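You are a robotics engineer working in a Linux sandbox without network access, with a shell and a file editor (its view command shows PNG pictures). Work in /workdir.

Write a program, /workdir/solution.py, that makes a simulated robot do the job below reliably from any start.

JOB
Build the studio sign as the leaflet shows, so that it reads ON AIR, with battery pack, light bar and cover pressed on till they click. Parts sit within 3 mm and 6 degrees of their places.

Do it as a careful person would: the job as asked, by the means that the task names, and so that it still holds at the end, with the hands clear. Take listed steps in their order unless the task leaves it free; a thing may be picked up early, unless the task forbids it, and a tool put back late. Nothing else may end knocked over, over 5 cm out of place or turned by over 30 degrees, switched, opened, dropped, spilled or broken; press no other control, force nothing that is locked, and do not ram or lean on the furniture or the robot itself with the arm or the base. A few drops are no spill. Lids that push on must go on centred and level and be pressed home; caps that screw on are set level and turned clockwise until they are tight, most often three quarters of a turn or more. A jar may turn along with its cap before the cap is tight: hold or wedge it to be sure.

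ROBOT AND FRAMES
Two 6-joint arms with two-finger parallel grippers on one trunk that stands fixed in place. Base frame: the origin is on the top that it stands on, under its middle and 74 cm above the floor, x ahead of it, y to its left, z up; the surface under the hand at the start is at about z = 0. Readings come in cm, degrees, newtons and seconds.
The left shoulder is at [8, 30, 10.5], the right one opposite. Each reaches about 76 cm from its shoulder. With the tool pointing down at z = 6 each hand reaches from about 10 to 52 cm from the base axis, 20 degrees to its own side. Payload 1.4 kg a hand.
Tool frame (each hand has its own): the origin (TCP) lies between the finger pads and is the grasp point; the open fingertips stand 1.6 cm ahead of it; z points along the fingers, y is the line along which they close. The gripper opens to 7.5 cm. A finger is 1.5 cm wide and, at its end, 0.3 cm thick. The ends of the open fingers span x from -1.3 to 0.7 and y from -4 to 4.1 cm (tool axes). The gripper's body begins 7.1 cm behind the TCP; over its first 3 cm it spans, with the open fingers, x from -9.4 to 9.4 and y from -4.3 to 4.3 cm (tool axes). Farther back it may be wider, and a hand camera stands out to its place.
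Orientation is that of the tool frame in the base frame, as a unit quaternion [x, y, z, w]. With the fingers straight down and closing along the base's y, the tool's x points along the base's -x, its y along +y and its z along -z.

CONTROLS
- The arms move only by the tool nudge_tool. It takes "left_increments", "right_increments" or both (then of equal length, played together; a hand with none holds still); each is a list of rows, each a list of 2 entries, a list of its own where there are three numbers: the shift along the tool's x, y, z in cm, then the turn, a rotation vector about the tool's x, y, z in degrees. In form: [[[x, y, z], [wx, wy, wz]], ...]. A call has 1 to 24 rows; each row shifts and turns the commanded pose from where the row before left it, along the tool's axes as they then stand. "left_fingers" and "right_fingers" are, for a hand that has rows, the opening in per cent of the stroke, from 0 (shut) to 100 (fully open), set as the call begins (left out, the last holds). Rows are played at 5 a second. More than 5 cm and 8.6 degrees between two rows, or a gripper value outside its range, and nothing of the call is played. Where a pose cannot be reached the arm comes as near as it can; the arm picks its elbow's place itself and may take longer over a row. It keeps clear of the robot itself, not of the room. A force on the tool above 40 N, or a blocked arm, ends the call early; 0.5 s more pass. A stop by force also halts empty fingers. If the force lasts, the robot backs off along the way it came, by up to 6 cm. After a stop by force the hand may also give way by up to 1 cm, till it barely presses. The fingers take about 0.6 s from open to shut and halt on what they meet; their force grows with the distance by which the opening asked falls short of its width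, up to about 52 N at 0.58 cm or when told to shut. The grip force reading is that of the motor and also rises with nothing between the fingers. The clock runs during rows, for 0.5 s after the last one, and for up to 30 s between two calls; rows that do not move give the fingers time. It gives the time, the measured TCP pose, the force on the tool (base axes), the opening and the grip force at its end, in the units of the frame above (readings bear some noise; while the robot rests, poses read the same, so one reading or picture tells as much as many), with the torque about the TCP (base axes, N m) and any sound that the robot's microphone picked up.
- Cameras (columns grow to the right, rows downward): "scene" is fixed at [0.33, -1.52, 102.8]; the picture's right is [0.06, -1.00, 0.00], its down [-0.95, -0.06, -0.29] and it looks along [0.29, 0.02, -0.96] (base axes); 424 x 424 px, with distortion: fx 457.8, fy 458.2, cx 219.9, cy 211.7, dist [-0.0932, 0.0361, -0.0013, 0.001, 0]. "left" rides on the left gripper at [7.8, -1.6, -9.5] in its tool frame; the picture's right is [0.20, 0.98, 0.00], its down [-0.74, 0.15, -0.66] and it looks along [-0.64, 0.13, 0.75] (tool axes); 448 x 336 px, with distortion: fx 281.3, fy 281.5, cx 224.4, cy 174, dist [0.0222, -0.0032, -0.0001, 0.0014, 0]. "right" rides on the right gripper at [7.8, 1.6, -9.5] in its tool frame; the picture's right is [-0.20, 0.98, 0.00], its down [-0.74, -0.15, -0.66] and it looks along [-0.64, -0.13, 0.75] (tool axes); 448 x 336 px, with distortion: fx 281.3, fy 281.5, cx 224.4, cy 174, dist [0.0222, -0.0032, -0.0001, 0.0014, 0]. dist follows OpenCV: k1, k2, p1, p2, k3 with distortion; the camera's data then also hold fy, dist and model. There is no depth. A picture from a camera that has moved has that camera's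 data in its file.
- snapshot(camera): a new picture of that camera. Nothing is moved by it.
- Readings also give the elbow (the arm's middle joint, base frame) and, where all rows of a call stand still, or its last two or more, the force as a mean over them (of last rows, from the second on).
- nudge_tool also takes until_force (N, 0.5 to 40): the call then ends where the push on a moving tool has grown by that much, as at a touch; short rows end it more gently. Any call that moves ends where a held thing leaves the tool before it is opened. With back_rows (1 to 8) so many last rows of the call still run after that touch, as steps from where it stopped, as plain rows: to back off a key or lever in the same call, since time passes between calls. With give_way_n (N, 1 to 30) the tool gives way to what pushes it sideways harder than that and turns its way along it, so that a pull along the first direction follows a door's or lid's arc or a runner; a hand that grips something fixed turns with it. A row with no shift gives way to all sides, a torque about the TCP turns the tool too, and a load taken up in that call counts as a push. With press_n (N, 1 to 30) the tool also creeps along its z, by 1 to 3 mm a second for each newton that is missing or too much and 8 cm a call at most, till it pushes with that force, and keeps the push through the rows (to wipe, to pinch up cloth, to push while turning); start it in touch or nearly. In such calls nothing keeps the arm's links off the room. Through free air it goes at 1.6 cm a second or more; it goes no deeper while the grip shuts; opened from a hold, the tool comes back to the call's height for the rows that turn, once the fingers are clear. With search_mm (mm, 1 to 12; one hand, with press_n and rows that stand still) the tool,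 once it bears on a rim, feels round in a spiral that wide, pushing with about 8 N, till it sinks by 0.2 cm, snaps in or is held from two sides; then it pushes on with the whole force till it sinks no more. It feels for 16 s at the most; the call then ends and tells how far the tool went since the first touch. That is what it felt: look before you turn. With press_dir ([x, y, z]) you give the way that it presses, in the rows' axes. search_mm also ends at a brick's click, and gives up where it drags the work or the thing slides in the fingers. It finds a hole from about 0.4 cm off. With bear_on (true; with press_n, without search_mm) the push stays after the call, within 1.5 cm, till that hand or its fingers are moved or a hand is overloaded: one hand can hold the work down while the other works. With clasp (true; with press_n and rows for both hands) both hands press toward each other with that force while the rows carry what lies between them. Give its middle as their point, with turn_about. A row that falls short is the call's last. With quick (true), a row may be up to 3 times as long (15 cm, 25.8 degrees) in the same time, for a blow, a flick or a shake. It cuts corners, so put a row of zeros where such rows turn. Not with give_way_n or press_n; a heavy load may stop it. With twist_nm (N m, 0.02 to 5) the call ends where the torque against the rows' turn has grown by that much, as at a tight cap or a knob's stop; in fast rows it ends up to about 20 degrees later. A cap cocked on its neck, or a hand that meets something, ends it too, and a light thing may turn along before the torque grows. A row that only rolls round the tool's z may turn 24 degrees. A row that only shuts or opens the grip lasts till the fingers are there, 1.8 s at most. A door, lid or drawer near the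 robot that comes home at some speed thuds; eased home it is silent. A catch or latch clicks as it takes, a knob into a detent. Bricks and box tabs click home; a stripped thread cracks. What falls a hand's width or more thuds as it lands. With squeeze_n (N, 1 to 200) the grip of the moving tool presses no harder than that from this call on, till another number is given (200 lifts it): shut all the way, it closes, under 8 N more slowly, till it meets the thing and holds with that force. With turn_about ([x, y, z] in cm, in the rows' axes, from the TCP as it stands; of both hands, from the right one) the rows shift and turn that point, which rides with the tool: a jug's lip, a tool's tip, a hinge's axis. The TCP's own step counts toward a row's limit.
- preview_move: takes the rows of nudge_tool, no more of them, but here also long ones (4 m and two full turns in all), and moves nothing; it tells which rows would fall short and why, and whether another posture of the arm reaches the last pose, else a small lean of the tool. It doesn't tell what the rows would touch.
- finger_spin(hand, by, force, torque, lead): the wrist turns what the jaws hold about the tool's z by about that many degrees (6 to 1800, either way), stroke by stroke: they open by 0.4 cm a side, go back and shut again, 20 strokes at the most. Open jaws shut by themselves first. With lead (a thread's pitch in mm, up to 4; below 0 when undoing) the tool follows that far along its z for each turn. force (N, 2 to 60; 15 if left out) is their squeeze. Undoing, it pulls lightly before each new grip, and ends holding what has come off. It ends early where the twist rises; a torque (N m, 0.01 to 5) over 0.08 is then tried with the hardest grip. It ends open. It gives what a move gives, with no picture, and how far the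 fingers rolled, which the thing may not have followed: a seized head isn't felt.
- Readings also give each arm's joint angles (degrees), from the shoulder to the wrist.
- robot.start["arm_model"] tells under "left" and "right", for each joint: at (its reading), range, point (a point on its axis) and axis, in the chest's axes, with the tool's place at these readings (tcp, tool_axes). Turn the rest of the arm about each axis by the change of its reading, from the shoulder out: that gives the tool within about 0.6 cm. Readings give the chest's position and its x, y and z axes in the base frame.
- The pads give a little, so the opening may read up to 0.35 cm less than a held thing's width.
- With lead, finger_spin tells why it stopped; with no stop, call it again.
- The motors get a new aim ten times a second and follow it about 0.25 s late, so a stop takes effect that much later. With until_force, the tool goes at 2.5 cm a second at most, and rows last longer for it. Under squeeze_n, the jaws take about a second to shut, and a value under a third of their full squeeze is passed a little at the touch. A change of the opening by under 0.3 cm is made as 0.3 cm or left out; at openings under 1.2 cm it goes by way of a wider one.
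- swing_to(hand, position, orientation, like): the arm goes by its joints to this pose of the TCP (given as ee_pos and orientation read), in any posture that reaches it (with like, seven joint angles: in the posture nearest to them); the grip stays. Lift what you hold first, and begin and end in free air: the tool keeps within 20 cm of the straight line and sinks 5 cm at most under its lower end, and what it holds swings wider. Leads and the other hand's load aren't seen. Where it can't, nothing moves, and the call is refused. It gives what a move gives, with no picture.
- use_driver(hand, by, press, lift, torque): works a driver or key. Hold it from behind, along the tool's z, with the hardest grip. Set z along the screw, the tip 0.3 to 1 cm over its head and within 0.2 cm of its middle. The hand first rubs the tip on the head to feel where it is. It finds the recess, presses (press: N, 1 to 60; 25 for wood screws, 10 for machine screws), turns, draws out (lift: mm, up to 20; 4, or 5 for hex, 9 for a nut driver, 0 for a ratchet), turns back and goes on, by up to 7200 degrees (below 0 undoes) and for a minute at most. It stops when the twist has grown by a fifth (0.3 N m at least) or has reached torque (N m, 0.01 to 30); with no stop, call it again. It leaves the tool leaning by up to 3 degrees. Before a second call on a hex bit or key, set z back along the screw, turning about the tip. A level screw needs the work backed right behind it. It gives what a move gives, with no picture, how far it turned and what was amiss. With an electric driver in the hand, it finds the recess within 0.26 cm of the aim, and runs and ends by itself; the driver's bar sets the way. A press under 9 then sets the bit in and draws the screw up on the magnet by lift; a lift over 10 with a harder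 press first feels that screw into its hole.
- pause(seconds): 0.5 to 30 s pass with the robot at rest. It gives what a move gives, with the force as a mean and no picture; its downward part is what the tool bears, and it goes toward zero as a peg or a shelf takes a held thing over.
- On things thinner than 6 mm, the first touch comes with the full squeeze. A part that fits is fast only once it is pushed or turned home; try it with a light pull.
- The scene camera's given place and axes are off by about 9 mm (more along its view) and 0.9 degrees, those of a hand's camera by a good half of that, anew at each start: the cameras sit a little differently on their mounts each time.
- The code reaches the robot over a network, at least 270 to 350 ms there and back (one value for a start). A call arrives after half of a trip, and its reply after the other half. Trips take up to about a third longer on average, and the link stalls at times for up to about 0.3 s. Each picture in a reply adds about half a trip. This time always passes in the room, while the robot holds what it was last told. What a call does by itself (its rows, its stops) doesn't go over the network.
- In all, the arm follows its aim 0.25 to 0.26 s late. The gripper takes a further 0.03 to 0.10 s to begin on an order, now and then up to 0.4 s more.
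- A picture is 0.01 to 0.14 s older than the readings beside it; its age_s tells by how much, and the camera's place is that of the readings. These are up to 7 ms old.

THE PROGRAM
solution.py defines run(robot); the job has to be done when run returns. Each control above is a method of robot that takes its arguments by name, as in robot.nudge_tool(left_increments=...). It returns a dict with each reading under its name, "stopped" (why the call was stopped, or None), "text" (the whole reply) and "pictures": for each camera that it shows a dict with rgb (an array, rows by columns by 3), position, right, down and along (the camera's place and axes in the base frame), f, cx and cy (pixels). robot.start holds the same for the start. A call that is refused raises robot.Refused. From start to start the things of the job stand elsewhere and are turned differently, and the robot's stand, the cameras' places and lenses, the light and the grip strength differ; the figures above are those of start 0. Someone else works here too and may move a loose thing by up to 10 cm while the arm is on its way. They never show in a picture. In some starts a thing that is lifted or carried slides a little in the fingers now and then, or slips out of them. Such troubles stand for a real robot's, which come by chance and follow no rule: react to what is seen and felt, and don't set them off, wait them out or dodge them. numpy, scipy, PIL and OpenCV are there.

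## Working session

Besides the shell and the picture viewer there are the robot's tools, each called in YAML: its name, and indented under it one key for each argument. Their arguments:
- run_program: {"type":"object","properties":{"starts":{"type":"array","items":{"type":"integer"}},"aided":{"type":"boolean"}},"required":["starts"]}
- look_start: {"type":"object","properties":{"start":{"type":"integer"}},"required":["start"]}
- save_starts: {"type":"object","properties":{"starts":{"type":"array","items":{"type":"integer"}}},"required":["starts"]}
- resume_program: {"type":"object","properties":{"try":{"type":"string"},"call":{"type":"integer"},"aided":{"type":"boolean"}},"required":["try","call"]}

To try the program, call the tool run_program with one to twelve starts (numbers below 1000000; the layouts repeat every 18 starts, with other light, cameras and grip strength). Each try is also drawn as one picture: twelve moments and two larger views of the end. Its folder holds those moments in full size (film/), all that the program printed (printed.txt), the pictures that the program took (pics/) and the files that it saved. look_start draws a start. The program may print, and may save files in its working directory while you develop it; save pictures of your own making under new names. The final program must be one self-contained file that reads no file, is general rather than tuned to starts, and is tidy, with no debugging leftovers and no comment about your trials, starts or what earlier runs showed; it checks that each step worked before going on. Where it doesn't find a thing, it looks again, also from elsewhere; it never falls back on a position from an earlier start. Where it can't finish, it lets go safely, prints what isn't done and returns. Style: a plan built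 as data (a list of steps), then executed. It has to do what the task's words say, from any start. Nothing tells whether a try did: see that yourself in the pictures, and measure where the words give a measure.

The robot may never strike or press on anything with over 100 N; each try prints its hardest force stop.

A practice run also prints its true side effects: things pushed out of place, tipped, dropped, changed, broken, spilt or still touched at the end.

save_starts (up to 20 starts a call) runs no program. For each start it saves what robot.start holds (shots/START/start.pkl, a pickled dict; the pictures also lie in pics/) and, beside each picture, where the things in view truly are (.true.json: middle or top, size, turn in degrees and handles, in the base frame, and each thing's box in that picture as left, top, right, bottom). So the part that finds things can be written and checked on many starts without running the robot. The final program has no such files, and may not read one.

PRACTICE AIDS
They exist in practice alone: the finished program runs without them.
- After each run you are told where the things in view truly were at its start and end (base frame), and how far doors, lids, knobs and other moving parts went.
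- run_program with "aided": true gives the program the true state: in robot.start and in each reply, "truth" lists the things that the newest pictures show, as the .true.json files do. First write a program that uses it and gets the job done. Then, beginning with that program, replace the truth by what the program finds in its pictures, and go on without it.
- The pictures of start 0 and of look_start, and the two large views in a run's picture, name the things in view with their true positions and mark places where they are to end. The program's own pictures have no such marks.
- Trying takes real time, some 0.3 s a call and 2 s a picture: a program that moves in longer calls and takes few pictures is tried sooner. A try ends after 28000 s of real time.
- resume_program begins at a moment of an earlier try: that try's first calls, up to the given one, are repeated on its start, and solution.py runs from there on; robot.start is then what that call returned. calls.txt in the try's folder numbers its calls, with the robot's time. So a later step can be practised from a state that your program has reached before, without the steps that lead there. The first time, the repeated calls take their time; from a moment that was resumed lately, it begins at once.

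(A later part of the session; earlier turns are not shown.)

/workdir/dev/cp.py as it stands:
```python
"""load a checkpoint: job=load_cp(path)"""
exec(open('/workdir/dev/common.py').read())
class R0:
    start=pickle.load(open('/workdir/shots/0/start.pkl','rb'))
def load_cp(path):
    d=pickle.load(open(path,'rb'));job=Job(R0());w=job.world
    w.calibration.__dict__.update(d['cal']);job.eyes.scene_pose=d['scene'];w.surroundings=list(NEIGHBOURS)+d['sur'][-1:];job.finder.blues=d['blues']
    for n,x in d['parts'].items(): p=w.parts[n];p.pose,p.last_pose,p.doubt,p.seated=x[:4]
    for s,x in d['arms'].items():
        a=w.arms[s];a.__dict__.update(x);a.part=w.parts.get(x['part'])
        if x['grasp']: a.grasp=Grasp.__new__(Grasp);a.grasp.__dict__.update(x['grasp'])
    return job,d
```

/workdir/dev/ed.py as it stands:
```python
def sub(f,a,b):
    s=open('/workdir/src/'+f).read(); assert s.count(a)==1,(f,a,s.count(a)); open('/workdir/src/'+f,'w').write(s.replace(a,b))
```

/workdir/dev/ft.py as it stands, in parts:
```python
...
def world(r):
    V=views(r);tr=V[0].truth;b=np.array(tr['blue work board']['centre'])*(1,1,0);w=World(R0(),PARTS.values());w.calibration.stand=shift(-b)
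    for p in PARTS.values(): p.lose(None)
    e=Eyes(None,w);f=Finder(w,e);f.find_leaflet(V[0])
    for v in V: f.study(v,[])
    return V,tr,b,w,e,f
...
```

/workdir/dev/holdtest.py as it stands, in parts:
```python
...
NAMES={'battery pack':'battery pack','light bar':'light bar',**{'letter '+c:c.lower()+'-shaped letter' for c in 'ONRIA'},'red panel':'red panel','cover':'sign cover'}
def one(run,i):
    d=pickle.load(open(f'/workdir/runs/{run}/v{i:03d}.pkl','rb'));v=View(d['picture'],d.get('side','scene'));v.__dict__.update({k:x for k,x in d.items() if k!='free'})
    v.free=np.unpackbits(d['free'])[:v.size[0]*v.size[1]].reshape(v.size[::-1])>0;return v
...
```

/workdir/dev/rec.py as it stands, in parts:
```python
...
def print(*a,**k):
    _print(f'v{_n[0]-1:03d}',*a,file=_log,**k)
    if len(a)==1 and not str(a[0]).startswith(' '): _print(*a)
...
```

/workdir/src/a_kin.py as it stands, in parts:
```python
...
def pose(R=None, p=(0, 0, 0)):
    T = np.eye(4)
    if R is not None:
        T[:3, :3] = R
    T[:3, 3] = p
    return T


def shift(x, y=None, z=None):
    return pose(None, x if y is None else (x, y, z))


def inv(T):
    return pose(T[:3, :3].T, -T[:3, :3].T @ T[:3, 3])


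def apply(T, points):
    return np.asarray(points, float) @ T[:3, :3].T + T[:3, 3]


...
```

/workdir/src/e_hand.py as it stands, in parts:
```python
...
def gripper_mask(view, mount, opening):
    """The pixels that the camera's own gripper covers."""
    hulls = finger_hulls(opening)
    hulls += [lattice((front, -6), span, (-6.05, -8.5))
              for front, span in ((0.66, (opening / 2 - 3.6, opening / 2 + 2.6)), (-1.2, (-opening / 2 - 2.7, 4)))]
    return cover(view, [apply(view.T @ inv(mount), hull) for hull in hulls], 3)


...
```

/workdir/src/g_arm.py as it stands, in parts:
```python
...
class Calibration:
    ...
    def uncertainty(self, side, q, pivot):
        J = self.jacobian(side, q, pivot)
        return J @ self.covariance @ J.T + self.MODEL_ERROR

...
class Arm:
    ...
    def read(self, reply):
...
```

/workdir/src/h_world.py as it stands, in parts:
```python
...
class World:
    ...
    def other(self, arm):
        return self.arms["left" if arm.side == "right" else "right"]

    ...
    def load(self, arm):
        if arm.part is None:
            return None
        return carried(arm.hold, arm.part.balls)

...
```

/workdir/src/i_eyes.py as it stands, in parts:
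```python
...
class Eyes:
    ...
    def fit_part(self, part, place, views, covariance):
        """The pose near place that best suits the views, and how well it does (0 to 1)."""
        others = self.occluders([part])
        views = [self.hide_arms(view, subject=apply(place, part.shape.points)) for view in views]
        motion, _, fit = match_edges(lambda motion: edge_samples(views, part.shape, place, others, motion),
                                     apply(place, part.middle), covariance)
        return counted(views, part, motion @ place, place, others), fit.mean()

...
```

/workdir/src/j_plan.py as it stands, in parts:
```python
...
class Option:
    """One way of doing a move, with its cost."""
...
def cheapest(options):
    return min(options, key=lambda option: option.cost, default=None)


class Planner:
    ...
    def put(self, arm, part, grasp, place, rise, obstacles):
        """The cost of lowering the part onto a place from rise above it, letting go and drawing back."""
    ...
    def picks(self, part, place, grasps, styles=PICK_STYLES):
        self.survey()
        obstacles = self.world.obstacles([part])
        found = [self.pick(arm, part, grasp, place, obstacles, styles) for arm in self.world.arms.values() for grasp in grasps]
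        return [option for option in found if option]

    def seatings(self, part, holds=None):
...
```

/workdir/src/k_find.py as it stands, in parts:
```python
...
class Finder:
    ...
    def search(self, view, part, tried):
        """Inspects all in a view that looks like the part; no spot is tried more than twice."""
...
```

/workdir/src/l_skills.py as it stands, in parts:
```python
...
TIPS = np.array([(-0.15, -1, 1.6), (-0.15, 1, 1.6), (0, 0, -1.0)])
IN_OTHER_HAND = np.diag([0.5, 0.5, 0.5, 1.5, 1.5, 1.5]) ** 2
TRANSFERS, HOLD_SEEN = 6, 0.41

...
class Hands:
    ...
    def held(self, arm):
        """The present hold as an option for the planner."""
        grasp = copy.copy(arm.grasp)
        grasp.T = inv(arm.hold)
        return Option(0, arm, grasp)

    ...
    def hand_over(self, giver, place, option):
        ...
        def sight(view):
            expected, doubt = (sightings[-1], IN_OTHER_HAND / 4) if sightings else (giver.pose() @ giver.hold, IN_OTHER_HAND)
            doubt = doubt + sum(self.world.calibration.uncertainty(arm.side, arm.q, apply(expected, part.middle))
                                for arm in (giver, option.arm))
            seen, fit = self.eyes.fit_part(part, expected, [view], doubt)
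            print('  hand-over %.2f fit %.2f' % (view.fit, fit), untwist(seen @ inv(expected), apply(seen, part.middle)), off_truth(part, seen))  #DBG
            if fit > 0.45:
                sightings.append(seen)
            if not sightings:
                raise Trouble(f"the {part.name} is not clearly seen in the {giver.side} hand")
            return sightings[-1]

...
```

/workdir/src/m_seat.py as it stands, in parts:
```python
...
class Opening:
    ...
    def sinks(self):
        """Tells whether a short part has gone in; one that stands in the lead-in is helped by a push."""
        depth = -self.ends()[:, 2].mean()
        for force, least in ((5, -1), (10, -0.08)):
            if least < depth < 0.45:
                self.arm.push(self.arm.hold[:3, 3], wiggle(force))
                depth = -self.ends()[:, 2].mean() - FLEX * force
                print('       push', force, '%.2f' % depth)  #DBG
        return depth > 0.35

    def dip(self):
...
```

```bash
cd /workdir; awk '/== fit battery/,/== fit light/' runs/050_start338/log.txt | cut -c1-190 | head -90
```

```text
v054 == fit battery pack call 129 t None cpu 66
v055  pick right seat 2.1 2.6 [ 0.   -0.26 -0.97] 351.6
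v056    sight 0.74 | pack up[0. 0. 1.] m15.6 e0.95 c0.97 s0.97 [-0.46  0.04 -0.38  0.11  0.12 -0.44] truth[ 0.41 -0.17  0.47] y146 t0
v057    sight 0.74 | pack up[-0.  0.  1.] m16.7 e0.94 c0.98 s0.97 [ 0.04  0.06 -0.05 -0.25 -0.14 -0.34] truth[ 0.37 -0.23  0.51] y146 t0
v057   closed 2.6 2.51 [-0.02 -0.06  0.08  0.22  0.21  0.37]
v057  move right seat 1.2 [ 0.   -0.26 -0.97] 378.8
v057   seat at call 141
v058   hold 0.89 fit 0.91 [-0.22 -0.   -0.13  0.06 -0.32  0.05] truth[-0.05 -0.06 -0.01] y91 t1
v059   hold 0.84 fit 0.83 [ 0.06  0.03 -0.06 -0.09  0.14  0.02] truth[ 0.09 -0.11 -0.04] y90 t1
v059      dip [-0. -0.] [ 0.06 -0.07  0.11  0.06 -0.07  0.09]
v059        push 5 -0.17
v059      dip [-0.    0.06] [-0.18  0.09 -0.19 -0.18  0.09 -0.18]
v059        push 5 0.17
v059        push 10 0.33
v059      dip [0.06 0.06] [ 0.05  0.06 -0.04  0.05  0.07 -0.04]
v059        push 5 -0.05
v059        push 10 -0.14
v059      dip [-0.06 -0.06] [-0.05 -0.3   0.   -0.05 -0.29 -0.  ]
v059        push 5 -0.08
v059      dip [-0.06 -0.  ] [-0.22  0.12 -0.17 -0.22  0.11 -0.16]
v059        push 5 0.19
v059        push 10 0.32
v059      dip [0.06 0.06] [ 0.24  0.02 -0.06  0.24  0.02 -0.06]
v059        push 5 -0.04
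v059        push 10 -0.13
v059      dip [-0.06 -0.06] [ 0.11 -0.01  0.06  0.11 -0.01  0.06]
v059        push 5 -0.13
v059      dip [-0.12 -0.06] [-0.15 -0.19  0.06 -0.15 -0.2   0.06]
v059        push 5 -0.14
v059   entered False 456.9 truth[-0.27 -0.1   1.  ] y91 t0
v061   hold 0.86 0.78 fit 0.81 [ 0.01 -0.   -0.02 -0.04 -0.12 -0.09] truth[ 0.11 -0.03  0.04] y91 t1
v063   hold 0.86 0.78 fit 0.77 [ 0.01 -0.03 -0.01  0.2   0.07  0.1 ] truth[ 0.11 -0.06 -0.02] y90 t0
v063      dip [-0. -0.] [0.07 0.06 0.11 0.07 0.07 0.12]
v063        push 5 -0.19
v063      dip [-0.06 -0.  ] [0.05 0.05 0.1  0.05 0.07 0.1 ]
v063        push 5 -0.18
v063      dip [-0.06 -0.06] [-0.14 -0.06  0.05 -0.14 -0.04  0.06]
v063        push 5 -0.14
v063      dip [ 0.06 -0.12] [ 0.12 -0.31  0.04  0.12 -0.31  0.02]
v063        push 5 -0.11
v063      dip [ 0.06 -0.06] [ 0.08 -0.01  0.07  0.08  0.01  0.07]
v063        push 5 -0.16
v063      dip [-0.12  0.06] [-0.06  0.03  0.06 -0.06  0.05  0.05]
v063        push 5 -0.14
v063      dip [-0.   -0.18] [-0.12 -0.21  0.   -0.12 -0.22  0.  ]
v063        push 5 -0.09
v063      dip [-0.12  0.12] [-0.13  0.08 -0.3  -0.13  0.09 -0.3 ]
v063        push 5 0.22
v063        push 10 0.32
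v063   entered False 529.4 truth[0.03 0.   0.4 ] y90 t0
v065   hold 0.86 0.78 fit 0.82 [-0.02  0.03  0.01 -0.1  -0.06 -0.08] truth[ 0.11 -0.07  0.02] y90 t1
v067   hold 0.84 0.77 fit 0.78 [ 0.03 -0.01 -0.02  0.08  0.07  0.09] truth[ 0.07 -0.02 -0.03] y90 t0
v067      dip [-0. -0.] [ 0.01 -0.08  0.1   0.01 -0.06  0.11]
v067        push 5 -0.19
v067      dip [-0.    0.06] [-0.21  0.08 -0.21 -0.21  0.09 -0.19]
v067        push 5 0.17
v067        push 10 0.30
v067      dip [0.06 0.06] [ 0.17  0.05 -0.03  0.17  0.06 -0.02]
v067        push 5 -0.06
v067        push 10 -0.14
v067      dip [-0.    0.06] [0.16 0.05 0.03 0.16 0.06 0.03]
v067        push 5 -0.11
v067      dip [-0.06  0.06] [-0.22  0.08 -0.18 -0.22  0.1  -0.16]
v067        push 5 0.18
v067        push 10 0.32
v067      dip [-0.06 -0.  ] [ 0.05  0.01 -0.17  0.05  0.03 -0.18]
v067        push 5 0.09
v067        push 10 0.01
v067      dip [-0.06 -0.12] [-0.07 -0.19 -0.12 -0.07 -0.19 -0.11]
v067        push 5 0.04
v067        push 10 -0.04
v067      dip [-0.    0.12] [-0.05  0.03 -0.08 -0.05  0.05 -0.07]
v067        push 5 0.00
v067        push 10 -0.08
v067   entered False 610.8 truth[-0.08 -0.2   1.  ] y90 t0
v067 fit battery pack: the battery pack did not go into its place
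v067 == fit battery pack call 242 t 612.8 cpu 74
v067  move right set down 14.4 [ 0.   -0.26 -0.97] 612.8
v068   hold 0.69 fit 0.90 [ 0.07 -0.02 -0.13  0.    0.14 -0.15] truth[ 0.13 -0.05  0.07] y160 t1
v068   down [-0.01  0.05  0.44  0.06  0.06  0.14]
v068  pick left seat 2.4 2.6 [ 0.    0.26 -0.97] 619.1
v069    sight 0.89 | pack up[-0.01 -0.02  1.  ] m17.5 e0.85 c0.96 s1.00 [ 0.01 -0.3  -0.15  0.88 -0.82  0.68] truth[0.09 0.1  0.15] y160 t0
v070    sight 0.89 | pack up[-0.01 -0.02  1.  ] m17.1 e0.88 c0.94 s1.00 [-0.01 -0.01 -0.02  0.12  0.1  -0.1 ] truth[0.1  0.12 0.16] y160 t0
v070   closed 2.6 2.55 [-0.04  0.01 -0.03 -0.96 -0.37 -3.57]
v070  move left seat 1.4 [ 0.    0.26 -0.97] 665.4
v070   seat at call 263
v071   hold 0.84 fit 0.82 [ 0.04 -0.02 -0.1  -0.08 -1.46 -0.11] truth[0.04 0.13 0.01] y-90 t2
v072   hold 0.88 fit 0.81 [ 0.03 -0.01 -0.03  0.21  0.08 -0.01] truth[0.07 0.08 0.05] y-89 t1
v072      dip [-0. -0.] [ 0.12 -0.05 -0.09  0.12 -0.03 -0.1 ]
v072        push 5 0.03
```

```bash
cd /workdir; cat > /tmp/ho.py <<'E'
import glob,re,numpy as np
np.set_printoptions(precision=2,suppress=True,linewidth=200)
rows=[]
for f in sorted(glob.glob('/workdir/runs/04[1-9]*/log.txt')+glob.glob('/workdir/runs/05*/log.txt')):
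    cur=None;prev=''
    for l in open(f):
        m=re.search(r'== fit (.*) call',l)
        if m: cur=m.group(1)
        m=re.search(r'hand-over ([\d.]+) fit ([\d.]+) \[([^\]]*)\] truth\[([^\]]*)\]',l)
        if m:
            mv=np.array(m.group(3).split(),float);tr=np.array(m.group(4).split(),float)
            rows.append((f.split('/')[3],l[:4],cur,'hand-over' not in prev,float(m.group(1)),float(m.group(2)),np.linalg.norm(mv[:3]+tr),np.linalg.norm(tr),np.linalg.norm(mv[:3])))
        if ' ends ' not in l: prev=l
for name in('bar','letter'):
    R=[r for r in rows if name in r[2] and r[3]]
    a=np.array([r[4:] for r in R]);print(name,len(R),'prior err pct',np.percentile(a[:,2],[50,75,90,97,100]),'post',np.percentile(a[:,3],[50,75,90,97,100]))
    for r in R:
        if r[6]>.75 or r[7]>.6: print('  ',r[:3],np.array(r[4:]))
E
python3 /tmp/ho.py; sed -n '/^def match_edges/,$p' src/d_view.py
```

```text
bar 55 prior err pct [0.38 0.5  0.69 1.41 2.18] post [0.23 0.4  1.24 1.64 1.93]
   ('041_start243', 'v030', 'light bar') [0.83 0.66 0.85 0.57 0.53]
   ('042_start310', 'v025', 'light bar') [0.72 0.65 0.57 0.69 0.45]
   ('042_start310', 'v043', 'light bar') [0.72 0.66 2.18 1.93 0.44]
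   ('042_start316', 'v027', 'light bar') [0.77 0.8  0.9  1.54 0.7 ]
   ('042_start317', 'v031', 'light bar') [0.7  0.55 1.13 0.35 1.15]
   ('042_start319', 'v030', 'light bar') [0.95 0.59 0.49 1.46 1.48]
   ('042_start319', 'v037', 'light bar') [0.65 0.63 0.33 1.39 1.43]
   ('048_start551', 'v053', 'light bar') [0.73 0.8  1.87 1.72 0.16]
   ('049_start323', 'v026', 'light bar') [0.77 0.71 0.38 1.59 1.36]
   ('050_start337', 'v064', 'light bar') [0.65 0.66 0.54 1.02 1.39]
letter 63 prior err pct [0.28 0.41 0.56 0.76 0.88] post [0.21 0.52 0.66 1.07 2.69]
   ('041_start302', 'v257', 'letter I') [0.75 0.52 0.87 1.03 0.68]
   ('041_start306', 'v073', 'letter A') [0.81 0.5  0.4  0.86 0.54]
   ('041_start308', 'v062', 'letter I') [0.81 0.61 0.49 0.72 0.69]
   ('042_start300', 'v056', 'letter N') [0.9  0.72 0.13 0.6  0.59]
   ('048_start583', 'v109', 'letter A') [0.69 0.86 0.88 0.12 0.82]
   ('048_start595', 'v047', 'letter N') [0.85 0.42 0.75 1.25 0.92]
   ('049_start324', 'v072', 'letter A') [0.7  0.64 0.62 0.66 0.16]
   ('049_start325', 'v039', 'letter N') [0.78 0.58 0.49 0.85 0.59]
   ('049_start328', 'v032', 'letter O') [0.64 0.75 0.08 0.65 0.68]
   ('050_start338', 'v116', 'letter I') [0.83 0.59 0.18 0.62 0.51]
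   ('050_start339', 'v068', 'letter A') [0.8  0.57 0.28 2.69 2.78]
def match_edges(sampler, pivot, covariance):
    """The motion that best lays a model on its pictures, and the samples with their fit (0 to 1).

    The sampler gives the edges that show after a motion. A coarse search is followed by finer ones round its result.
    """
    prior = np.linalg.inv(covariance)

    def merit(fit):
        step = untwist(fit[0], pivot)
        return fit[3].sum() - 0.5 * step @ prior @ step

    def fitted(starts, reaches):
        return [fit_motion(samples, pivot, covariance, reaches, start) for start in starts]

    motion, samples, coarse = np.eye(4), sampler(np.eye(4)), True
    for pixels in (200, 12, 12, 12, 12):
        if sum(len(points) for _, points, _ in samples) < 12:
            return motion, samples, np.zeros(1)
        best = stay = fitted([motion], (2, 2))[0]
        if coarse:
            starts, step = likely_motions(moved(samples, motion), pivot, covariance, pixels)
            best = max([best] + fitted([start @ motion for start in starts],
                                       [r for r in (8, 8, 6, 6, 4, 4) if r <= 2.7 * step] + [3, 2, 2]), key=merit)
            coarse = step > 2.5
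        best = max([best] + fitted(slid_motions(samples, best[0], covariance), (3, 3, 2, 2)), key=merit)
        best = max([best] + fitted([polished_motion(samples, pivot, covariance, best[0])], (2, 2)), key=merit)
        motion, samples = best[0], sampler(best[0])
        if merit(best) - merit(stay) < 0.01 * len(best[3]) and not coarse:
            break
    motion, _, _, fit = fitted([motion], (2, 2))[0]
    return motion, samples, fit if len(fit) >= 12 else np.zeros(1)


def cover(view, hulls, grow):
    """The pixels covered by convex bodies, each given by its corners."""
    mask = np.zeros(view.size[::-1], np.uint8)
    for hull in hulls:
        hull = np.asarray(hull, float)
        depth = (hull - view.T[:3, 3]) @ view.T[:3, 2] - 1.1
        cuts = [a + (b - a) * da / (da - db) for a, da in zip(hull, depth) for b, db in zip(hull, depth) if da > 0 > db]
        if depth.max() > 0:
            pixels = view.project(np.vstack([hull[depth > 0], *cuts]))
            corners = cv2.convexHull(np.rint(np.clip(pixels, -3e4, 3e4) * 8).astype(np.int32))
            cv2.fillConvexPoly(mask, corners, 1, shift=3)
    return cv2.dilate(mask, cv2.getStructuringElement(cv2.MORPH_ELLIPSE, (2 * grow + 1,) * 2)) > 0
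```

```bash
cd /workdir; cat dev/holdtest.py | head -50; cat dev/common.py; sed -n '/^def likely_motions/,/^def match_edges/p' src/d_view.py
```

```text
exec(open('/workdir/dev/cp.py').read())
import re
NAMES={'battery pack':'battery pack','light bar':'light bar',**{'letter '+c:c.lower()+'-shaped letter' for c in 'ONRIA'},'red panel':'red panel','cover':'sign cover'}
def one(run,i):
    d=pickle.load(open(f'/workdir/runs/{run}/v{i:03d}.pkl','rb'));v=View(d['picture'],d.get('side','scene'));v.__dict__.update({k:x for k,x in d.items() if k!='free'})
    v.free=np.unpackbits(d['free'])[:v.size[0]*v.size[1]].reshape(v.size[::-1])>0;return v
def cases(pattern):
    for f in sorted(glob.glob(f'/workdir/runs/{pattern}/log.txt')):
        run=f.split('/')[-2];part=None;L=open(f).read().split('\n')
        for k,l in enumerate(L):
            m=re.search(r'== (fit|check) (.*?) call',l)
            if m: part=m.group(2)
            m=re.search(r'^v(\d+)\s+seat at call (\d+)',l)
            if m and part.startswith('letter') and ('hold' in L[k+1] or 'narrow' in L[k+1]) and part!='letter I':
                yield run,int(m.group(2)),int(m.group(1))+1,part
def setup(run,call,i):
    job,d=load_cp(f'/workdir/runs/{run}/cp_{call:04d}.pkl');v=one(run,i);arm=job.world.arms[v.side]
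    tool=v.T@inv(arm.mount);arm.pose=lambda *a:tool;v.arm=arm;v.frame=v.frame&~gripper_mask(v,arm.mount,arm.opening)
    t=v.truth[NAMES[arm.part.name]];true=np.array(t['centre'])-np.array(v.truth['blue work board']['centre'])*(1,1,0)
    return job,arm,v,tool,true
if __name__=='__main__':
    out=[]
    for run,call,i,part in cases(sys.argv[1]):
        job,arm,v,tool,true=setup(run,call,i)
        if arm.part is None: continue
        row=[run,i,part,true-apply(tool@arm.hold,arm.part.middle)]
        for slack in (0.12,0.25,0.5):
            hold,fit=job.eyes.measure_held(arm,[v],slack);row+=[fit,true-apply(tool@hold,arm.part.middle)]
        out.append(row);print(run,i,part[-1],row[3],*['| %.2f %s'%(row[k],row[k+1]) for k in (4,6,8)],flush=True)
    pickle.dump(out,open(f'/workdir/v/hold_{sys.argv[2]}.pkl','wb'))
import sys,time;sys.path.insert(0,'/workdir/dev')
from mont import *
import os
for f in sorted(os.listdir('/workdir/src')):
    if f[0] in os.environ.get('MODS','abcdefghijklmnopqrstuvwxyz'): exec(open(f'/workdir/src/{f}').read())
from scipy.optimize import least_squares
np.set_printoptions(precision=2,suppress=True,linewidth=200)
def overlay(v,items,s=2,box=None,col=(255,255,0),g=1.3):
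    im=(255*np.clip(v.rgb/255,0,1)**(1/g)).astype(np.uint8);im[~v.free]//=2
    x0,y0,x1,y1=box or (0,0,*v.size)
    im=cv2.warpAffine(im,np.array([[s,0,-s*x0],[0,s,-s*y0]],float),(int((x1-x0)*s),int((y1-y0)*s)),flags=cv2.INTER_CUBIC)
    for k,(sh,T) in enumerate(items):
        i=visible_edges(v,sh,T,[o for j,o in enumerate(items) if j!=k])
        for p in v.project(apply(T,sh.points[i])): cv2.circle(im,tuple(np.rint((p-(x0,y0))*s*4).astype(int)),3 if s<3 else 5,col,-1,cv2.LINE_AA,2)
    return im
def views(run):
    out=[]
    for f in sorted(glob.glob(f'/workdir/runs/{run}/v*.pkl')):
        d=pickle.load(open(f,'rb'));v=View(d['picture'],d.get('side','scene'));v.__dict__.update({k:x for k,x in d.items() if k!='free'})
        v.free=np.unpackbits(d['free'])[:v.size[0]*v.size[1]].reshape(v.size[::-1])>0;out.append(v)
    return out
RUNS=sorted(os.path.basename(d) for d in glob.glob('/workdir/runs/010*'))
def likely_motions(samples, pivot, covariance, pixels):
    """Searches the motions that the covariance allows, up to about so many pixels; gives the best few and the grid's step."""
    samples = [(view, p[::1 + len(p) // 250], t[::1 + len(p) // 250]) for view, p, t in samples if len(p)]
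    root = np.linalg.cholesky(covariance)
    J = np.vstack([pixel_jacobian(view, p, outline(view, p, t)[1], pivot) for view, p, t in samples]) @ root
    _, sigma, axes = np.linalg.svd(J / math.sqrt(len(J)), full_matrices=False)
    sigma = np.maximum(sigma, 1e-9)
    reach = np.minimum(3.4 * sigma, pixels)
    step = 1.5
    while np.prod(2 * (reach // step) + 1) > 160000:
        step *= 1.1
    grid = lattice(*[np.arange(-(r // step), r // step + 1) for r in reach])
    grid = grid[np.linalg.norm(grid * step / reach, axis=1) <= 1]
    motions = twists((grid * step / sigma) @ axes @ root.T, pivot)
    score = sum(len(p) * ridge_score(view, p, t, motions, round(step)) for view, p, t in samples) / len(J)
    score -= 0.003 * ((grid * step / sigma) ** 2).sum(1)
    best = []
    while len(best) < 4 + step and score.max() > -1:
        best.append(motions[score.argmax()])
        score[np.abs(grid - grid[score.argmax()]).max(1) <= 1] = -1
    return best, step


def slid_motions(samples, motion, covariance):
    """Long edges fit anywhere along themselves: gives the motions slid along them that suit the other edges best."""
    tangents = np.vstack([t for _, _, t in samples])
    found = []
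    for along in np.linalg.eigh(tangents.T @ tangents)[1].T[1:]:
        across = moved([(view, p[keep], t[keep]) for view, p, t in samples
                        for keep in [np.abs(t @ along) < 0.8] if keep.any()], motion)
        along = motion[:3, :3] @ along
        reach = min(4.0, 4 * math.sqrt(along @ covariance[:3, :3] @ along))
        slides = np.array([shift(s * along) for s in np.arange(-reach, reach, 0.04)])
        if across and reach > 0.15:
            score = sum(len(p) * ridge_score(view, p, t, slides, 1) for view, p, t in across)
            if np.linalg.norm(slides[score.argmax(), :3, 3]) > 0.1:
                found.append(slides[score.argmax()] @ motion)
    return found


def polished_motion(samples, pivot, covariance, motion, count=300, reach=12):
    """Neighbouring edges offer many fits a pixel or two apart: runs a crowd of linear fits and gives the best."""
    lines = [(view, p, *outline(view, p, t)) for view, p, t in moved(samples, motion) if len(p)]
    J = np.vstack([pixel_jacobian(view, p, normals, pivot) for view, p, _, normals in lines])
    steps = [np.vstack(a) for a in zip(*[view.steps(pixels, normals, reach) for view, _, pixels, normals in lines])]
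    offsets, trusts = [a.astype(np.float32).ravel() for a in likeliest_steps(*steps, np.arange(-reach, reach + 0.1, 0.5), 2)]
    middles = np.arange(len(J)) * (4 * reach + 1) + 2 * reach
    prior, so_far = np.linalg.inv(covariance), untwist(motion, pivot)
    crowd = np.vstack([np.random.default_rng(len(J)).multivariate_normal(
        np.zeros(6), np.linalg.inv(prior / 2 + J.T @ J / len(J) / pixels ** 2), count // 3) for pixels in (0.4, 0.8, 1.4)])
    J, outer = J.astype(np.float32), (J[:, :, None] * J[:, None]).reshape(-1, 36).astype(np.float32)
    for scale in (1.6, 1.3, 1.0, 0.8, 0.7, 0.7, None):
        slid = crowd.astype(np.float32) @ J.T
        index = middles + np.clip(np.rint(2 * slid), -2 * reach, 2 * reach).astype(np.intp)
        miss, trust, pull = offsets[index] - slid, trusts[index], (crowd + so_far) @ prior
        if scale:
            weight = trust / (1 + (miss / scale) ** 2) ** 2
            crowd += np.linalg.solve((weight @ outer).reshape(-1, 6, 6) + prior, ((weight * miss) @ J - pull)[..., None])[..., 0]
    return twist(crowd[(agreement(miss, trust).sum(1) - 0.5 * (pull * (crowd + so_far)).sum(1)).argmax()], pivot) @ motion


def match_edges(sampler, pivot, covariance):
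```

```bash
cd /workdir; export OMP_NUM_THREADS=1 OPENBLAS_NUM_THREADS=1; cat > dev/hotest.py <<'E'
exec(open('/workdir/dev/holdtest.py').read().split("if __name__")[0])
def hcases(pats):
  for pattern in pats:
    for f in sorted(glob.glob(f'/workdir/runs/{pattern}/log.txt')):
        run=f.split('/')[-2];prev=''
        for l in open(f):
            m=re.search(r'^v(\d+)\s+hand-over',l)
            if m and 'hand-over' not in prev and 'truth[' in l: yield run,int(m.group(1))
            if ' ends ' not in l: prev=l
def hsetup(run,i):
    v=one(run,i);cps=[c for c in sorted(glob.glob(f'/workdir/runs/{run}/cp_*.pkl')) if int(c[-8:-4])<=v.call]
    job,d=load_cp(cps[-1]);w=job.world
    for l in open(f'/workdir/runs/{run}/moves.txt'):
        r=eval(l)
        if r[0]<=v.call: w.arms[r[1]].q=np.array(r[6])
    for n,p in w.parts.items(): p.pose=v.parts.get(n)
    (name,exp),=v.held.items();part=w.parts[name];taker=w.arms[v.side];giver=w.other(taker);giver.opening=2.2 if part.long else 3.0
    taker.part=None;giver.part=part;giver.hold=inv(giver.pose())@exp
    v.arm=taker;v.frame=v.frame&~gripper_mask(v,taker.mount,3.7)
    true=np.array(v.truth[NAMES[name]]['centre'])-np.array(v.truth['blue work board']['centre'])*(1,1,0)
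    return job,part,v,exp,true
if __name__=='__main__':
    out=[]
    for run,i in hcases(sys.argv[2:]):
        job,part,v,exp,true=hsetup(run,i)
        def err(T):
            e=(true-apply(T,part.middle))@T[:3,:3]
            return np.linalg.norm(e[int(part.long):])
        row=[run,i,part.name,err(exp)]
        for s in (0.12,0.2,0.3,0.55):
            T,fit=job.eyes.fit_part(part,exp,[v],np.diag([s,s,s,1+s,1+s,1+s])**2);row+=[fit,err(T)]
        out.append(row);print(*row[:3],np.array(row[3:]),flush=True)
    pickle.dump(out,open(f'/workdir/v/ho_{sys.argv[1]}.pkl','wb'))
E
(python3 dev/hotest.py a '041*' '042*' 2>&1 | grep -v "^  ends" > /tmp/h1.txt &) ; python3 dev/hotest.py b '04[3-9]*' '050*' 2>&1 | grep -v "^  ends" > /tmp/h2.txt; sleep 10; tail -3 /tmp/h1.txt /tmp/h2.txt
```

```text
tail: option used in invalid context -- 3
```

```bash
cd /workdir; cat > /tmp/a.py <<'E'
import pickle,numpy as np
np.set_printoptions(precision=2,suppress=True,linewidth=200)
R=pickle.load(open('/workdir/v/ho_a.pkl','rb'))+pickle.load(open('/workdir/v/ho_b.pkl','rb'))
for name in('bar','letter'):
    a=np.array([r[3:] for r in R if name in r[2]]);print(name,len(a))
    P=lambda e:np.append(np.percentile(e,[50,75,90,97,100]),e.mean())
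    print(' prior',P(a[:,0]))
    for k in range(4): print(' s',k,P(a[:,2+2*k]),'fit',np.percentile(a[:,1+2*k],[3,10,50]))
    for k in (0,1,2):
      for lead in(.05,.1,.2):
        e=np.where(a[:,7]>a[:,1+2*k]+lead,a[:,8],a[:,2+2*k]);print(' mix',k,lead,P(e))
for r in R:
    if max(r[3],*r[5::2])>.7: print(*r[:3],np.array(r[3:]))
E
python3 /tmp/a.py
```

```text
bar 55
 prior [0.23 0.34 0.49 0.66 1.11 0.27]
 s 0 [0.11 0.19 0.23 0.6  0.98 0.16] fit [0.48 0.59 0.74]
 s 1 [0.12 0.18 0.26 0.58 0.76 0.15] fit [0.53 0.62 0.75]
 s 2 [0.12 0.21 0.37 0.55 0.68 0.17] fit [0.53 0.61 0.76]
 s 3 [0.16 0.26 0.5  0.95 1.38 0.23] fit [0.6  0.63 0.76]
 mix 0 0.05 [0.11 0.2  0.27 0.58 0.67 0.16]
 mix 0 0.1 [0.11 0.2  0.25 0.52 0.67 0.16]
 mix 0 0.2 [0.11 0.19 0.23 0.41 0.67 0.15]
 mix 1 0.05 [0.12 0.18 0.26 0.51 0.63 0.15]
 mix 1 0.1 [0.12 0.18 0.26 0.41 0.63 0.15]
 mix 1 0.2 [0.12 0.18 0.26 0.58 0.76 0.15]
 mix 2 0.05 [0.12 0.2  0.31 0.55 0.61 0.16]
 mix 2 0.1 [0.12 0.21 0.34 0.55 0.61 0.16]
 mix 2 0.2 [0.12 0.21 0.37 0.55 0.68 0.17]
letter 63
 prior [0.28 0.41 0.56 0.7  0.89 0.33]
 s 0 [0.21 0.37 0.49 0.67 1.22 0.27] fit [0.36 0.43 0.64]
 s 1 [0.18 0.3  0.43 0.67 1.24 0.24] fit [0.42 0.48 0.67]
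 s 2 [0.19 0.25 0.47 0.59 0.89 0.23] fit [0.44 0.55 0.68]
 s 3 [0.19 0.46 0.74 1.68 2.15 0.37] fit [0.44 0.48 0.68]
 mix 0 0.05 [0.19 0.33 0.49 0.7  2.15 0.28]
 mix 0 0.1 [0.18 0.27 0.47 0.65 0.86 0.24]
 mix 0 0.2 [0.19 0.33 0.44 0.55 0.86 0.24]
 mix 1 0.05 [0.17 0.31 0.44 0.65 0.9  0.24]
 mix 1 0.1 [0.17 0.26 0.41 0.59 0.9  0.22]
 mix 1 0.2 [0.17 0.28 0.42 0.52 0.9  0.22]
 mix 2 0.05 [0.18 0.26 0.5  0.65 0.89 0.23]
 mix 2 0.1 [0.18 0.25 0.47 0.59 0.89 0.22]
 mix 2 0.2 [0.18 0.25 0.47 0.59 0.89 0.22]
041_start243 30 light bar [0.84 0.71 0.67 0.72 0.63 0.72 0.59 0.71 0.53]
041_start302 257 letter I [0.88 0.35 0.86 0.47 0.9  0.43 0.89 0.44 2.15]
041_start306 73 letter A [0.39 0.55 0.4  0.69 0.37 0.71 0.32 0.49 0.74]
041_start308 62 letter I [0.5  0.51 0.23 0.54 0.33 0.56 0.47 0.43 1.65]
041_start309 55 letter R [0.25 0.67 0.13 0.68 0.17 0.67 0.22 0.71 0.99]
042_start317 31 light bar [1.11 0.4  0.98 0.46 0.76 0.47 0.68 0.63 0.32]
042_start319 30 light bar [0.34 0.58 0.19 0.62 0.27 0.65 0.38 0.6  1.38]
042_start319 37 light bar [0.29 0.58 0.06 0.59 0.05 0.58 0.04 0.61 1.01]
048_start316 76 letter A [0.24 0.69 0.2  0.69 0.18 0.71 0.14 0.48 1.88]
048_start583 109 letter A [0.89 0.46 1.22 0.55 1.24 0.83 0.12 0.84 0.11]
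048_start595 47 letter N [0.67 0.59 0.5  0.67 0.37 0.71 0.27 0.43 1.23]
049_start324 72 letter A [0.62 0.48 0.64 0.55 0.64 0.59 0.64 0.5  0.88]
049_start328 32 letter O [0.07 0.7  0.16 0.71 0.16 0.69 0.19 0.77 0.72]
050_start337 92 light bar [0.42 0.46 0.19 0.46 0.18 0.53 0.08 0.51 0.9 ]
```

```bash
cd /workdir; export OMP_NUM_THREADS=1 OPENBLAS_NUM_THREADS=1; cat > /tmp/e.py <<'E'
exec(open('/workdir/dev/ed.py').read())
sub('l_skills.py','''IN_OTHER_HAND = np.diag([0.5, 0.5, 0.5, 1.5, 1.5, 1.5]) ** 2
''','''IN_OTHER_HAND = [(np.diag([slack] * 3 + [1 + slack] * 3) ** 2, lead) for slack, lead in ((0.2, 0), (0.32, 0.03), (0.55, 0.13))]
''')
sub('l_skills.py','''            expected, doubt = (sightings[-1], IN_OTHER_HAND / 4) if sightings else (giver.pose() @ giver.hold, IN_OTHER_HAND)
            doubt = doubt + sum(self.world.calibration.uncertainty(arm.side, arm.q, apply(expected, part.middle))
                                for arm in (giver, option.arm))
            seen, fit = self.eyes.fit_part(part, expected, [view], doubt)
''','''            expected = sightings[-1] if sightings else giver.pose() @ giver.hold
            fits = [(*self.eyes.fit_part(part, expected, [view], doubt), lead) for doubt, lead in IN_OTHER_HAND]
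            seen, fit, _ = max(fits, key=lambda found: found[1] - found[2])
''')
sub('m_seat.py','''((5, -1), (10, -0.08)):
            if least < depth < 0.45:''','''((5, -1), (10, -0.08), (16, 0.18)):
            if least < depth < 0.45 and not self.arm.part.clicked:''')
sub('m_seat.py',"return depth > 0.35\n","return depth > 0.35 or self.arm.part.clicked\n")
sub('j_plan.py','''        obstacles = self.world.obstacles([part])
        holds = holds or [(arm, grasp) for arm in self.world.arms.values() for grasp in part.grasps]
        found = [cheapest(Option(self.put(arm, part, grasp, seat, part.depth + 2, obstacles) + 1.5 * grasp.cost
''','''        """The ways to seat the part. With holds that are given, it will do to get it nearly home."""
        obstacles, short = self.world.obstacles([part]), shift(0, 0, 0.2 * bool(holds))
        holds = holds or [(arm, grasp) for arm in self.world.arms.values() for grasp in part.grasps]
        found = [cheapest(Option(self.put(arm, part, grasp, short @ seat, part.depth + 2, obstacles) + 1.5 * grasp.cost
''')
E
python3 /tmp/e.py; awk '/== fit red/,/== fit cover/' runs/050_start330/log.txt | cut -c1-170 | head -100
```

```text
v084 == fit red panel call 313 t None cpu 72
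v085  pick right seat 16.4 0.4 [ 0.5   0.   -0.87] 674.2
v086    sight 0.99 | panel up[-0.   -0.05  1.  ] m3.7 e0.60 c-0.22 s0.14 [-0.01  0.11  0.01  0.38  0.04 -0.12] truth[-0.    0.05  0.01] y0 t3
v086   closed 0.4 0.34 [-0.07  0.02  0.01  0.36 -0.27  0.17]
v086  move right seat 12.2 [ 0.5   0.   -0.87] 690.5
v086   seat at call 321
v088   hold 0.71 0.64 fit 0.77 [-0.1   0.05 -0.05  0.11 -0.31  0.09] truth[ 0.11 -0.03 -0.11] y90 t5
v090   hold 0.71 0.64 fit 0.80 [-0.04  0.04  0.02 -0.21  0.09  0.17] truth[ 0.14 -0.01 -0.04] y91 t6
v090      hover [-0.27 -0.07  0.65 -0.14 -0.14  3.11]
v090      touch [-0.32  0.01  0.07 -0.19 -0.1   2.55]
v090      rub 0 [-0.51  0.07 -0.45 -0.34  0.08  2.3 ] w 0.40 F 2.8 [0. 0. 0. 0. 0. 0.]
v090      rub 0 [-0.67  0.69 -1.18 -0.4  -0.07  2.24] w 0.18 F 3.4 [ 0.18 -0.22  0.    0.18  0.    0.  ]
v090   entered False 720.1 truth[0.02 0.1  9.05] y93 t9
v092   hold 0.76 0.65 fit 0.73 [-0.13 -0.07 -0.03 -0.48  0.17 -0.13] truth[ 0.03 -0.14 -0.18] y93 t9
v094   hold 0.73 0.63 fit 0.80 [ 0.   -0.    0.06 -0.13 -0.17  0.01] truth[ 0.04 -0.16 -0.09] y90 t6
v094      hover [-0.21  0.07  0.64 -0.09  0.2   2.98]
v094      touch [-0.23 -0.05 -0.06 -0.1  -0.13  2.32]
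v094      rub 0 [-0.37  0.08 -0.48 -0.22  0.01  2.09] w 0.40 F 2.8 [0. 0. 0. 0. 0. 0.]
v094      rub 0 [-0.45  0.74 -1.15 -0.21  0.16  2.07] w 0.15 F 3.4 [ 0.11 -0.25  0.    0.11  0.    0.  ]
v094   entered False 735.1 truth[-0.28  0.    8.95] y91 t8
v096   hold 0.76 0.63 fit 0.76 [-0.05 -0.   -0.06  0.18  0.01 -0.12] truth[ 0.07 -0.13 -0.2 ] y91 t8
v098   hold 0.74 0.63 fit 0.80 [ 0.02 -0.01  0.04 -0.09 -0.02 -0.02] truth[ 0.08 -0.1  -0.14] y90 t6
v098      hover [-0.1  -0.03  0.76  0.01 -0.17  3.04]
v098      touch [-0.21  0.05  0.01 -0.08  0.02  2.39]
v098      rub 0 [-0.36  0.22 -0.39 -0.21  0.13  2.19] w 0.40 F 2.8 [0. 0. 0. 0. 0. 0.]
v098      rub 0 [-0.42  0.74 -1.02 -0.19 -0.05  2.12] w 0.15 F 3.4 [ 0.1  -0.25  0.    0.1   0.    0.  ]
v098   entered False 749.8 truth[-0.18  0.    8.95] y92 t8
v098 fit red panel: the red panel did not go into its place
v098 == fit red panel call 357 t 751.0 cpu 81
v098  move right seat 11.3 [ 0.5   0.   -0.87] 751.0
v098   seat at call 357
v100   hold 0.72 0.65 fit 0.79 [ 0.02 -0.03 -0.    0.19 -0.02 -0.03] truth[ 0.06 -0.18 -0.16] y90 t3
v102   hold 0.69 0.65 fit 0.79 [ 0.07  0.04  0.05  0.65 -0.08  0.04] truth[ 0.13 -0.13 -0.14] y90 t8
v102      hover [-0.37 -0.08  0.41 -0.24 -0.14  2.88]
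v102      touch [-0.26  0.06  0.07 -0.14  0.02  2.45]
v102      rub 0 [-0.25  0.14 -0.06 -0.13  0.06  2.3 ] w 0.40 F 2.6 [0. 0. 0. 0. 0. 0.]
v102      rub 0 [ 0.04  0.38 -0.08  0.16 -0.06  2.23] w 0.34 F 2.6 [ 0.05 -0.06  0.    0.05  0.    0.  ]
v102      rub 0 [-0.08  0.06 -0.09  0.05  0.42  2.29] w 0.52 F 2.6 [-0.04 -0.25  0.   -0.04  0.    0.  ]
v102      rub 0 [-0.02  0.31 -0.15  0.1  -0.05  2.17] w 0.54 F 2.6 [-0.08 -0.22  0.   -0.08  0.    0.  ]
v102      rub 0 [-0.28 -0.55 -0.27 -0.13  0.14  2.22] w 0.47 F 2.6 [-0.14 -0.15  0.   -0.14  0.    0.  ]
v102      rub 0 [-0.38 -0.15 -0.73 -0.21 -0.5   2.03] w 0.76 F 2.6 [-0.08  0.15  0.   -0.08  0.    0.  ]
v102      hover [-0.39 -0.2  -1.24 -0.28 -0.23  1.01]
v102      touch [-0.14 -0.2  -1.23 -0.11 -0.08  0.03]
v102      rub 1 [-0.09 -0.23 -1.35 -0.06 -0.12 -0.17] w 0.40 F 2.1 [0. 0. 0. 0. 0. 0.]
v102      rub 1 [-0.05 -0.31 -1.34 -0.02  0.08 -0.43] w 0.41 F 2.6 [0.   0.   0.   0.   0.01 0.  ]
v102      rub 1 [-0.02 -0.18 -1.39 -0.01 -0.35 -0.65] w 0.46 F 3.1 [ 0.    0.    0.    0.   -0.04  0.  ]
v102   entered True 786.7 truth[ 0.02 -0.2   7.65] y90 t2
v102    lower 5.5 5.76
v102    lower 3 3.23
v102    lower 1.5 1.70
v102    lower -0.3 0.23
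v102    seat push 5 0.19
v103   confirm right 0.69 | panel up[-0. -0.  1.] m18.7 e0.48 c0.86 s0.70 [  0.    -0.01  -0.08  -0.07   0.03 179.94] apart 0.09 truth[ 0.02 -0.1   0.05] y90 t0
v103 == fit cover call 390 t None cpu 85
```

```bash
cd /workdir && ls src dev runs | head -120 && wc -l src/*.py && grep -n "def seatings" -A 30 src/*.py | head -70
```

```text
dev:
a_kin_old.py
aid.py
an4.py
an5.py
an6.py
bars.pkl
barstrip.py
barstrip2.py
barviews.py
base0.py
common.py
counttest.py
cp.py
crop.py
ds.pkl
ds.py
e1.py
e10.py
e11.py
e12.py
e2.py
e3.py
e4.py
e5.py
e6.py
e7.py
e8.py
e9.py
ed.py
fingerfit.py
ft.py
glows.pkl
glowset.py
glowtest.py
grid.py
holdtest.py
hotest.py
lay.py
letfit.py
mc.py
mk.py
mock.py
mockall.sh
mont.py
mv.py
off.py
plantest.py
plot.py
rec.py
rect.py
rect2.py
rect3.py
regtest.py
rep.py
rep2.py
show.py
site.pkl
sitefit.py
soundtest.py
st.py
sv.py
sv2.py
t1.py
t2.py
t3.py
t_board.py
t_site.py

runs:
002_start1
003_start0
004_start0
005_start0
006_start0
007_start0
007_start1
008_start0
008_start1
009_start4
010_start1
010_start12
010_start14
010_start15
010_start2
010_start3
010_start8
010_start9
011_start3
011_start4
012_start3
012_start4
013_start1
013_start14
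013_start3
013_start6
014_start1
014_start14
014_start3
014_start6
015_start3
016_start1
016_start6
017_start1
017_start12
017_start3
017_start6
018_start1
018_start12
018_start3
018_start6
019_start1
019_start12
019_start3
019_start6
020_start12
020_start14
020_start4
020_start6
021_start6
   162 src/a_kin.py
   107 src/b_shapes.py
   204 src/c_models.py
   297 src/d_view.py
    62 src/e_hand.py
   177 src/f_space.py
   259 src/g_arm.py
   157 src/h_world.py
   271 src/i_eyes.py
   249 src/j_plan.py
   351 src/k_find.py
   172 src/l_skills.py
   233 src/m_seat.py
   136 src/n_job.py
  2837 total
src/j_plan.py:108:    def seatings(self, part, holds=None):
src/j_plan.py-109-        """The ways to seat the part. With holds that are given, it will do to get it nearly home."""
src/j_plan.py-110-        obstacles, short = self.world.obstacles([part]), shift(0, 0, 0.2 * bool(holds))
src/j_plan.py-111-        holds = holds or [(arm, grasp) for arm in self.world.arms.values() for grasp in part.grasps]
src/j_plan.py-112-        found = [cheapest(Option(self.put(arm, part, grasp, short @ seat, part.depth + 2, obstacles) + 1.5 * grasp.cost
src/j_plan.py-113-                                 + 10 * (part.tall and grasp.T[2, 2] > -0.6), arm, grasp, seat=seat) for seat in part.seats)
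src/j_plan.py-114-                 for arm, grasp in holds if grasp.T[2, 2] < -0.3]
src/j_plan.py-115-        return [option for option in found if np.isfinite(option.cost)]
src/j_plan.py-116-
src/j_plan.py-117-    def spots(self, part, attitude):
src/j_plan.py-118-        """Free places on the board or the table for the part, turned about the vertical from an attitude."""
src/j_plan.py-119-        resting = pose(attitude) @ shift(-part.middle)
src/j_plan.py-120-        resting[2, 3] -= apply(resting, part.shape.corners)[:, 2].min()
src/j_plan.py-121-        reach = np.linalg.norm(apply(resting, part.shape.corners)[:, :2], axis=1).max()
src/j_plan.py-122-        points = lattice(np.arange(-24, 12, 2.5), np.arange(-32, 33, 2.5))
src/j_plan.py-123-        beyond = (np.abs(points) - BOARD_HALF).max(1)
src/j_plan.py-124-        points = np.column_stack([points, np.where(beyond < 0, BOARD_TOP, 0)])[np.abs(beyond) > min(reach, 3.5) + 0.7]
src/j_plan.py-125-        turns = np.array([pose(rot(Z, turn)) for turn in range(0, 360, 20)])
src/j_plan.py-126-        places = np.array([shift(point) @ turns for point in points]).reshape(-1, 4, 4)
src/j_plan.py-127-        feeler = np.unique(np.round(apply(resting, part.balls[:, :3]) * (1, 1, 0) / 1.5) * 1.5, axis=0) + (0, 0, 2.4)
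src/j_plan.py-128-        centres = feeler @ places[:, :3, :3].transpose(0, 2, 1) + places[:, None, :3, 3]
src/j_plan.py-129-        obstacles = [b for b in self.world.obstacles([part]) if b is not BOARD]
src/j_plan.py-130-        return places[clearance(centres, np.full(len(feeler), 2.3), obstacles) > 0] @ resting
src/j_plan.py-131-
src/j_plan.py-132-    def relay(self, part, firsts, lasts, attitude=np.eye(3)):
src/j_plan.py-133-        """The best of the first holds for setting the part down so that one of the last holds can take it up."""
src/j_plan.py-134-        places, obstacles = self.spots(part, attitude), self.world.obstacles([part])
src/j_plan.py-135-        firsts, lasts = [sorted((o for o in options if attitude[2] @ o.grasp.T[:3, 2] < -0.3), key=lambda o: o.cost)[:14]
src/j_plan.py-136-                         for options in (firsts, lasts)]
src/j_plan.py-137-        if not (len(places) and firsts and lasts):
src/j_plan.py-138-            return None
```

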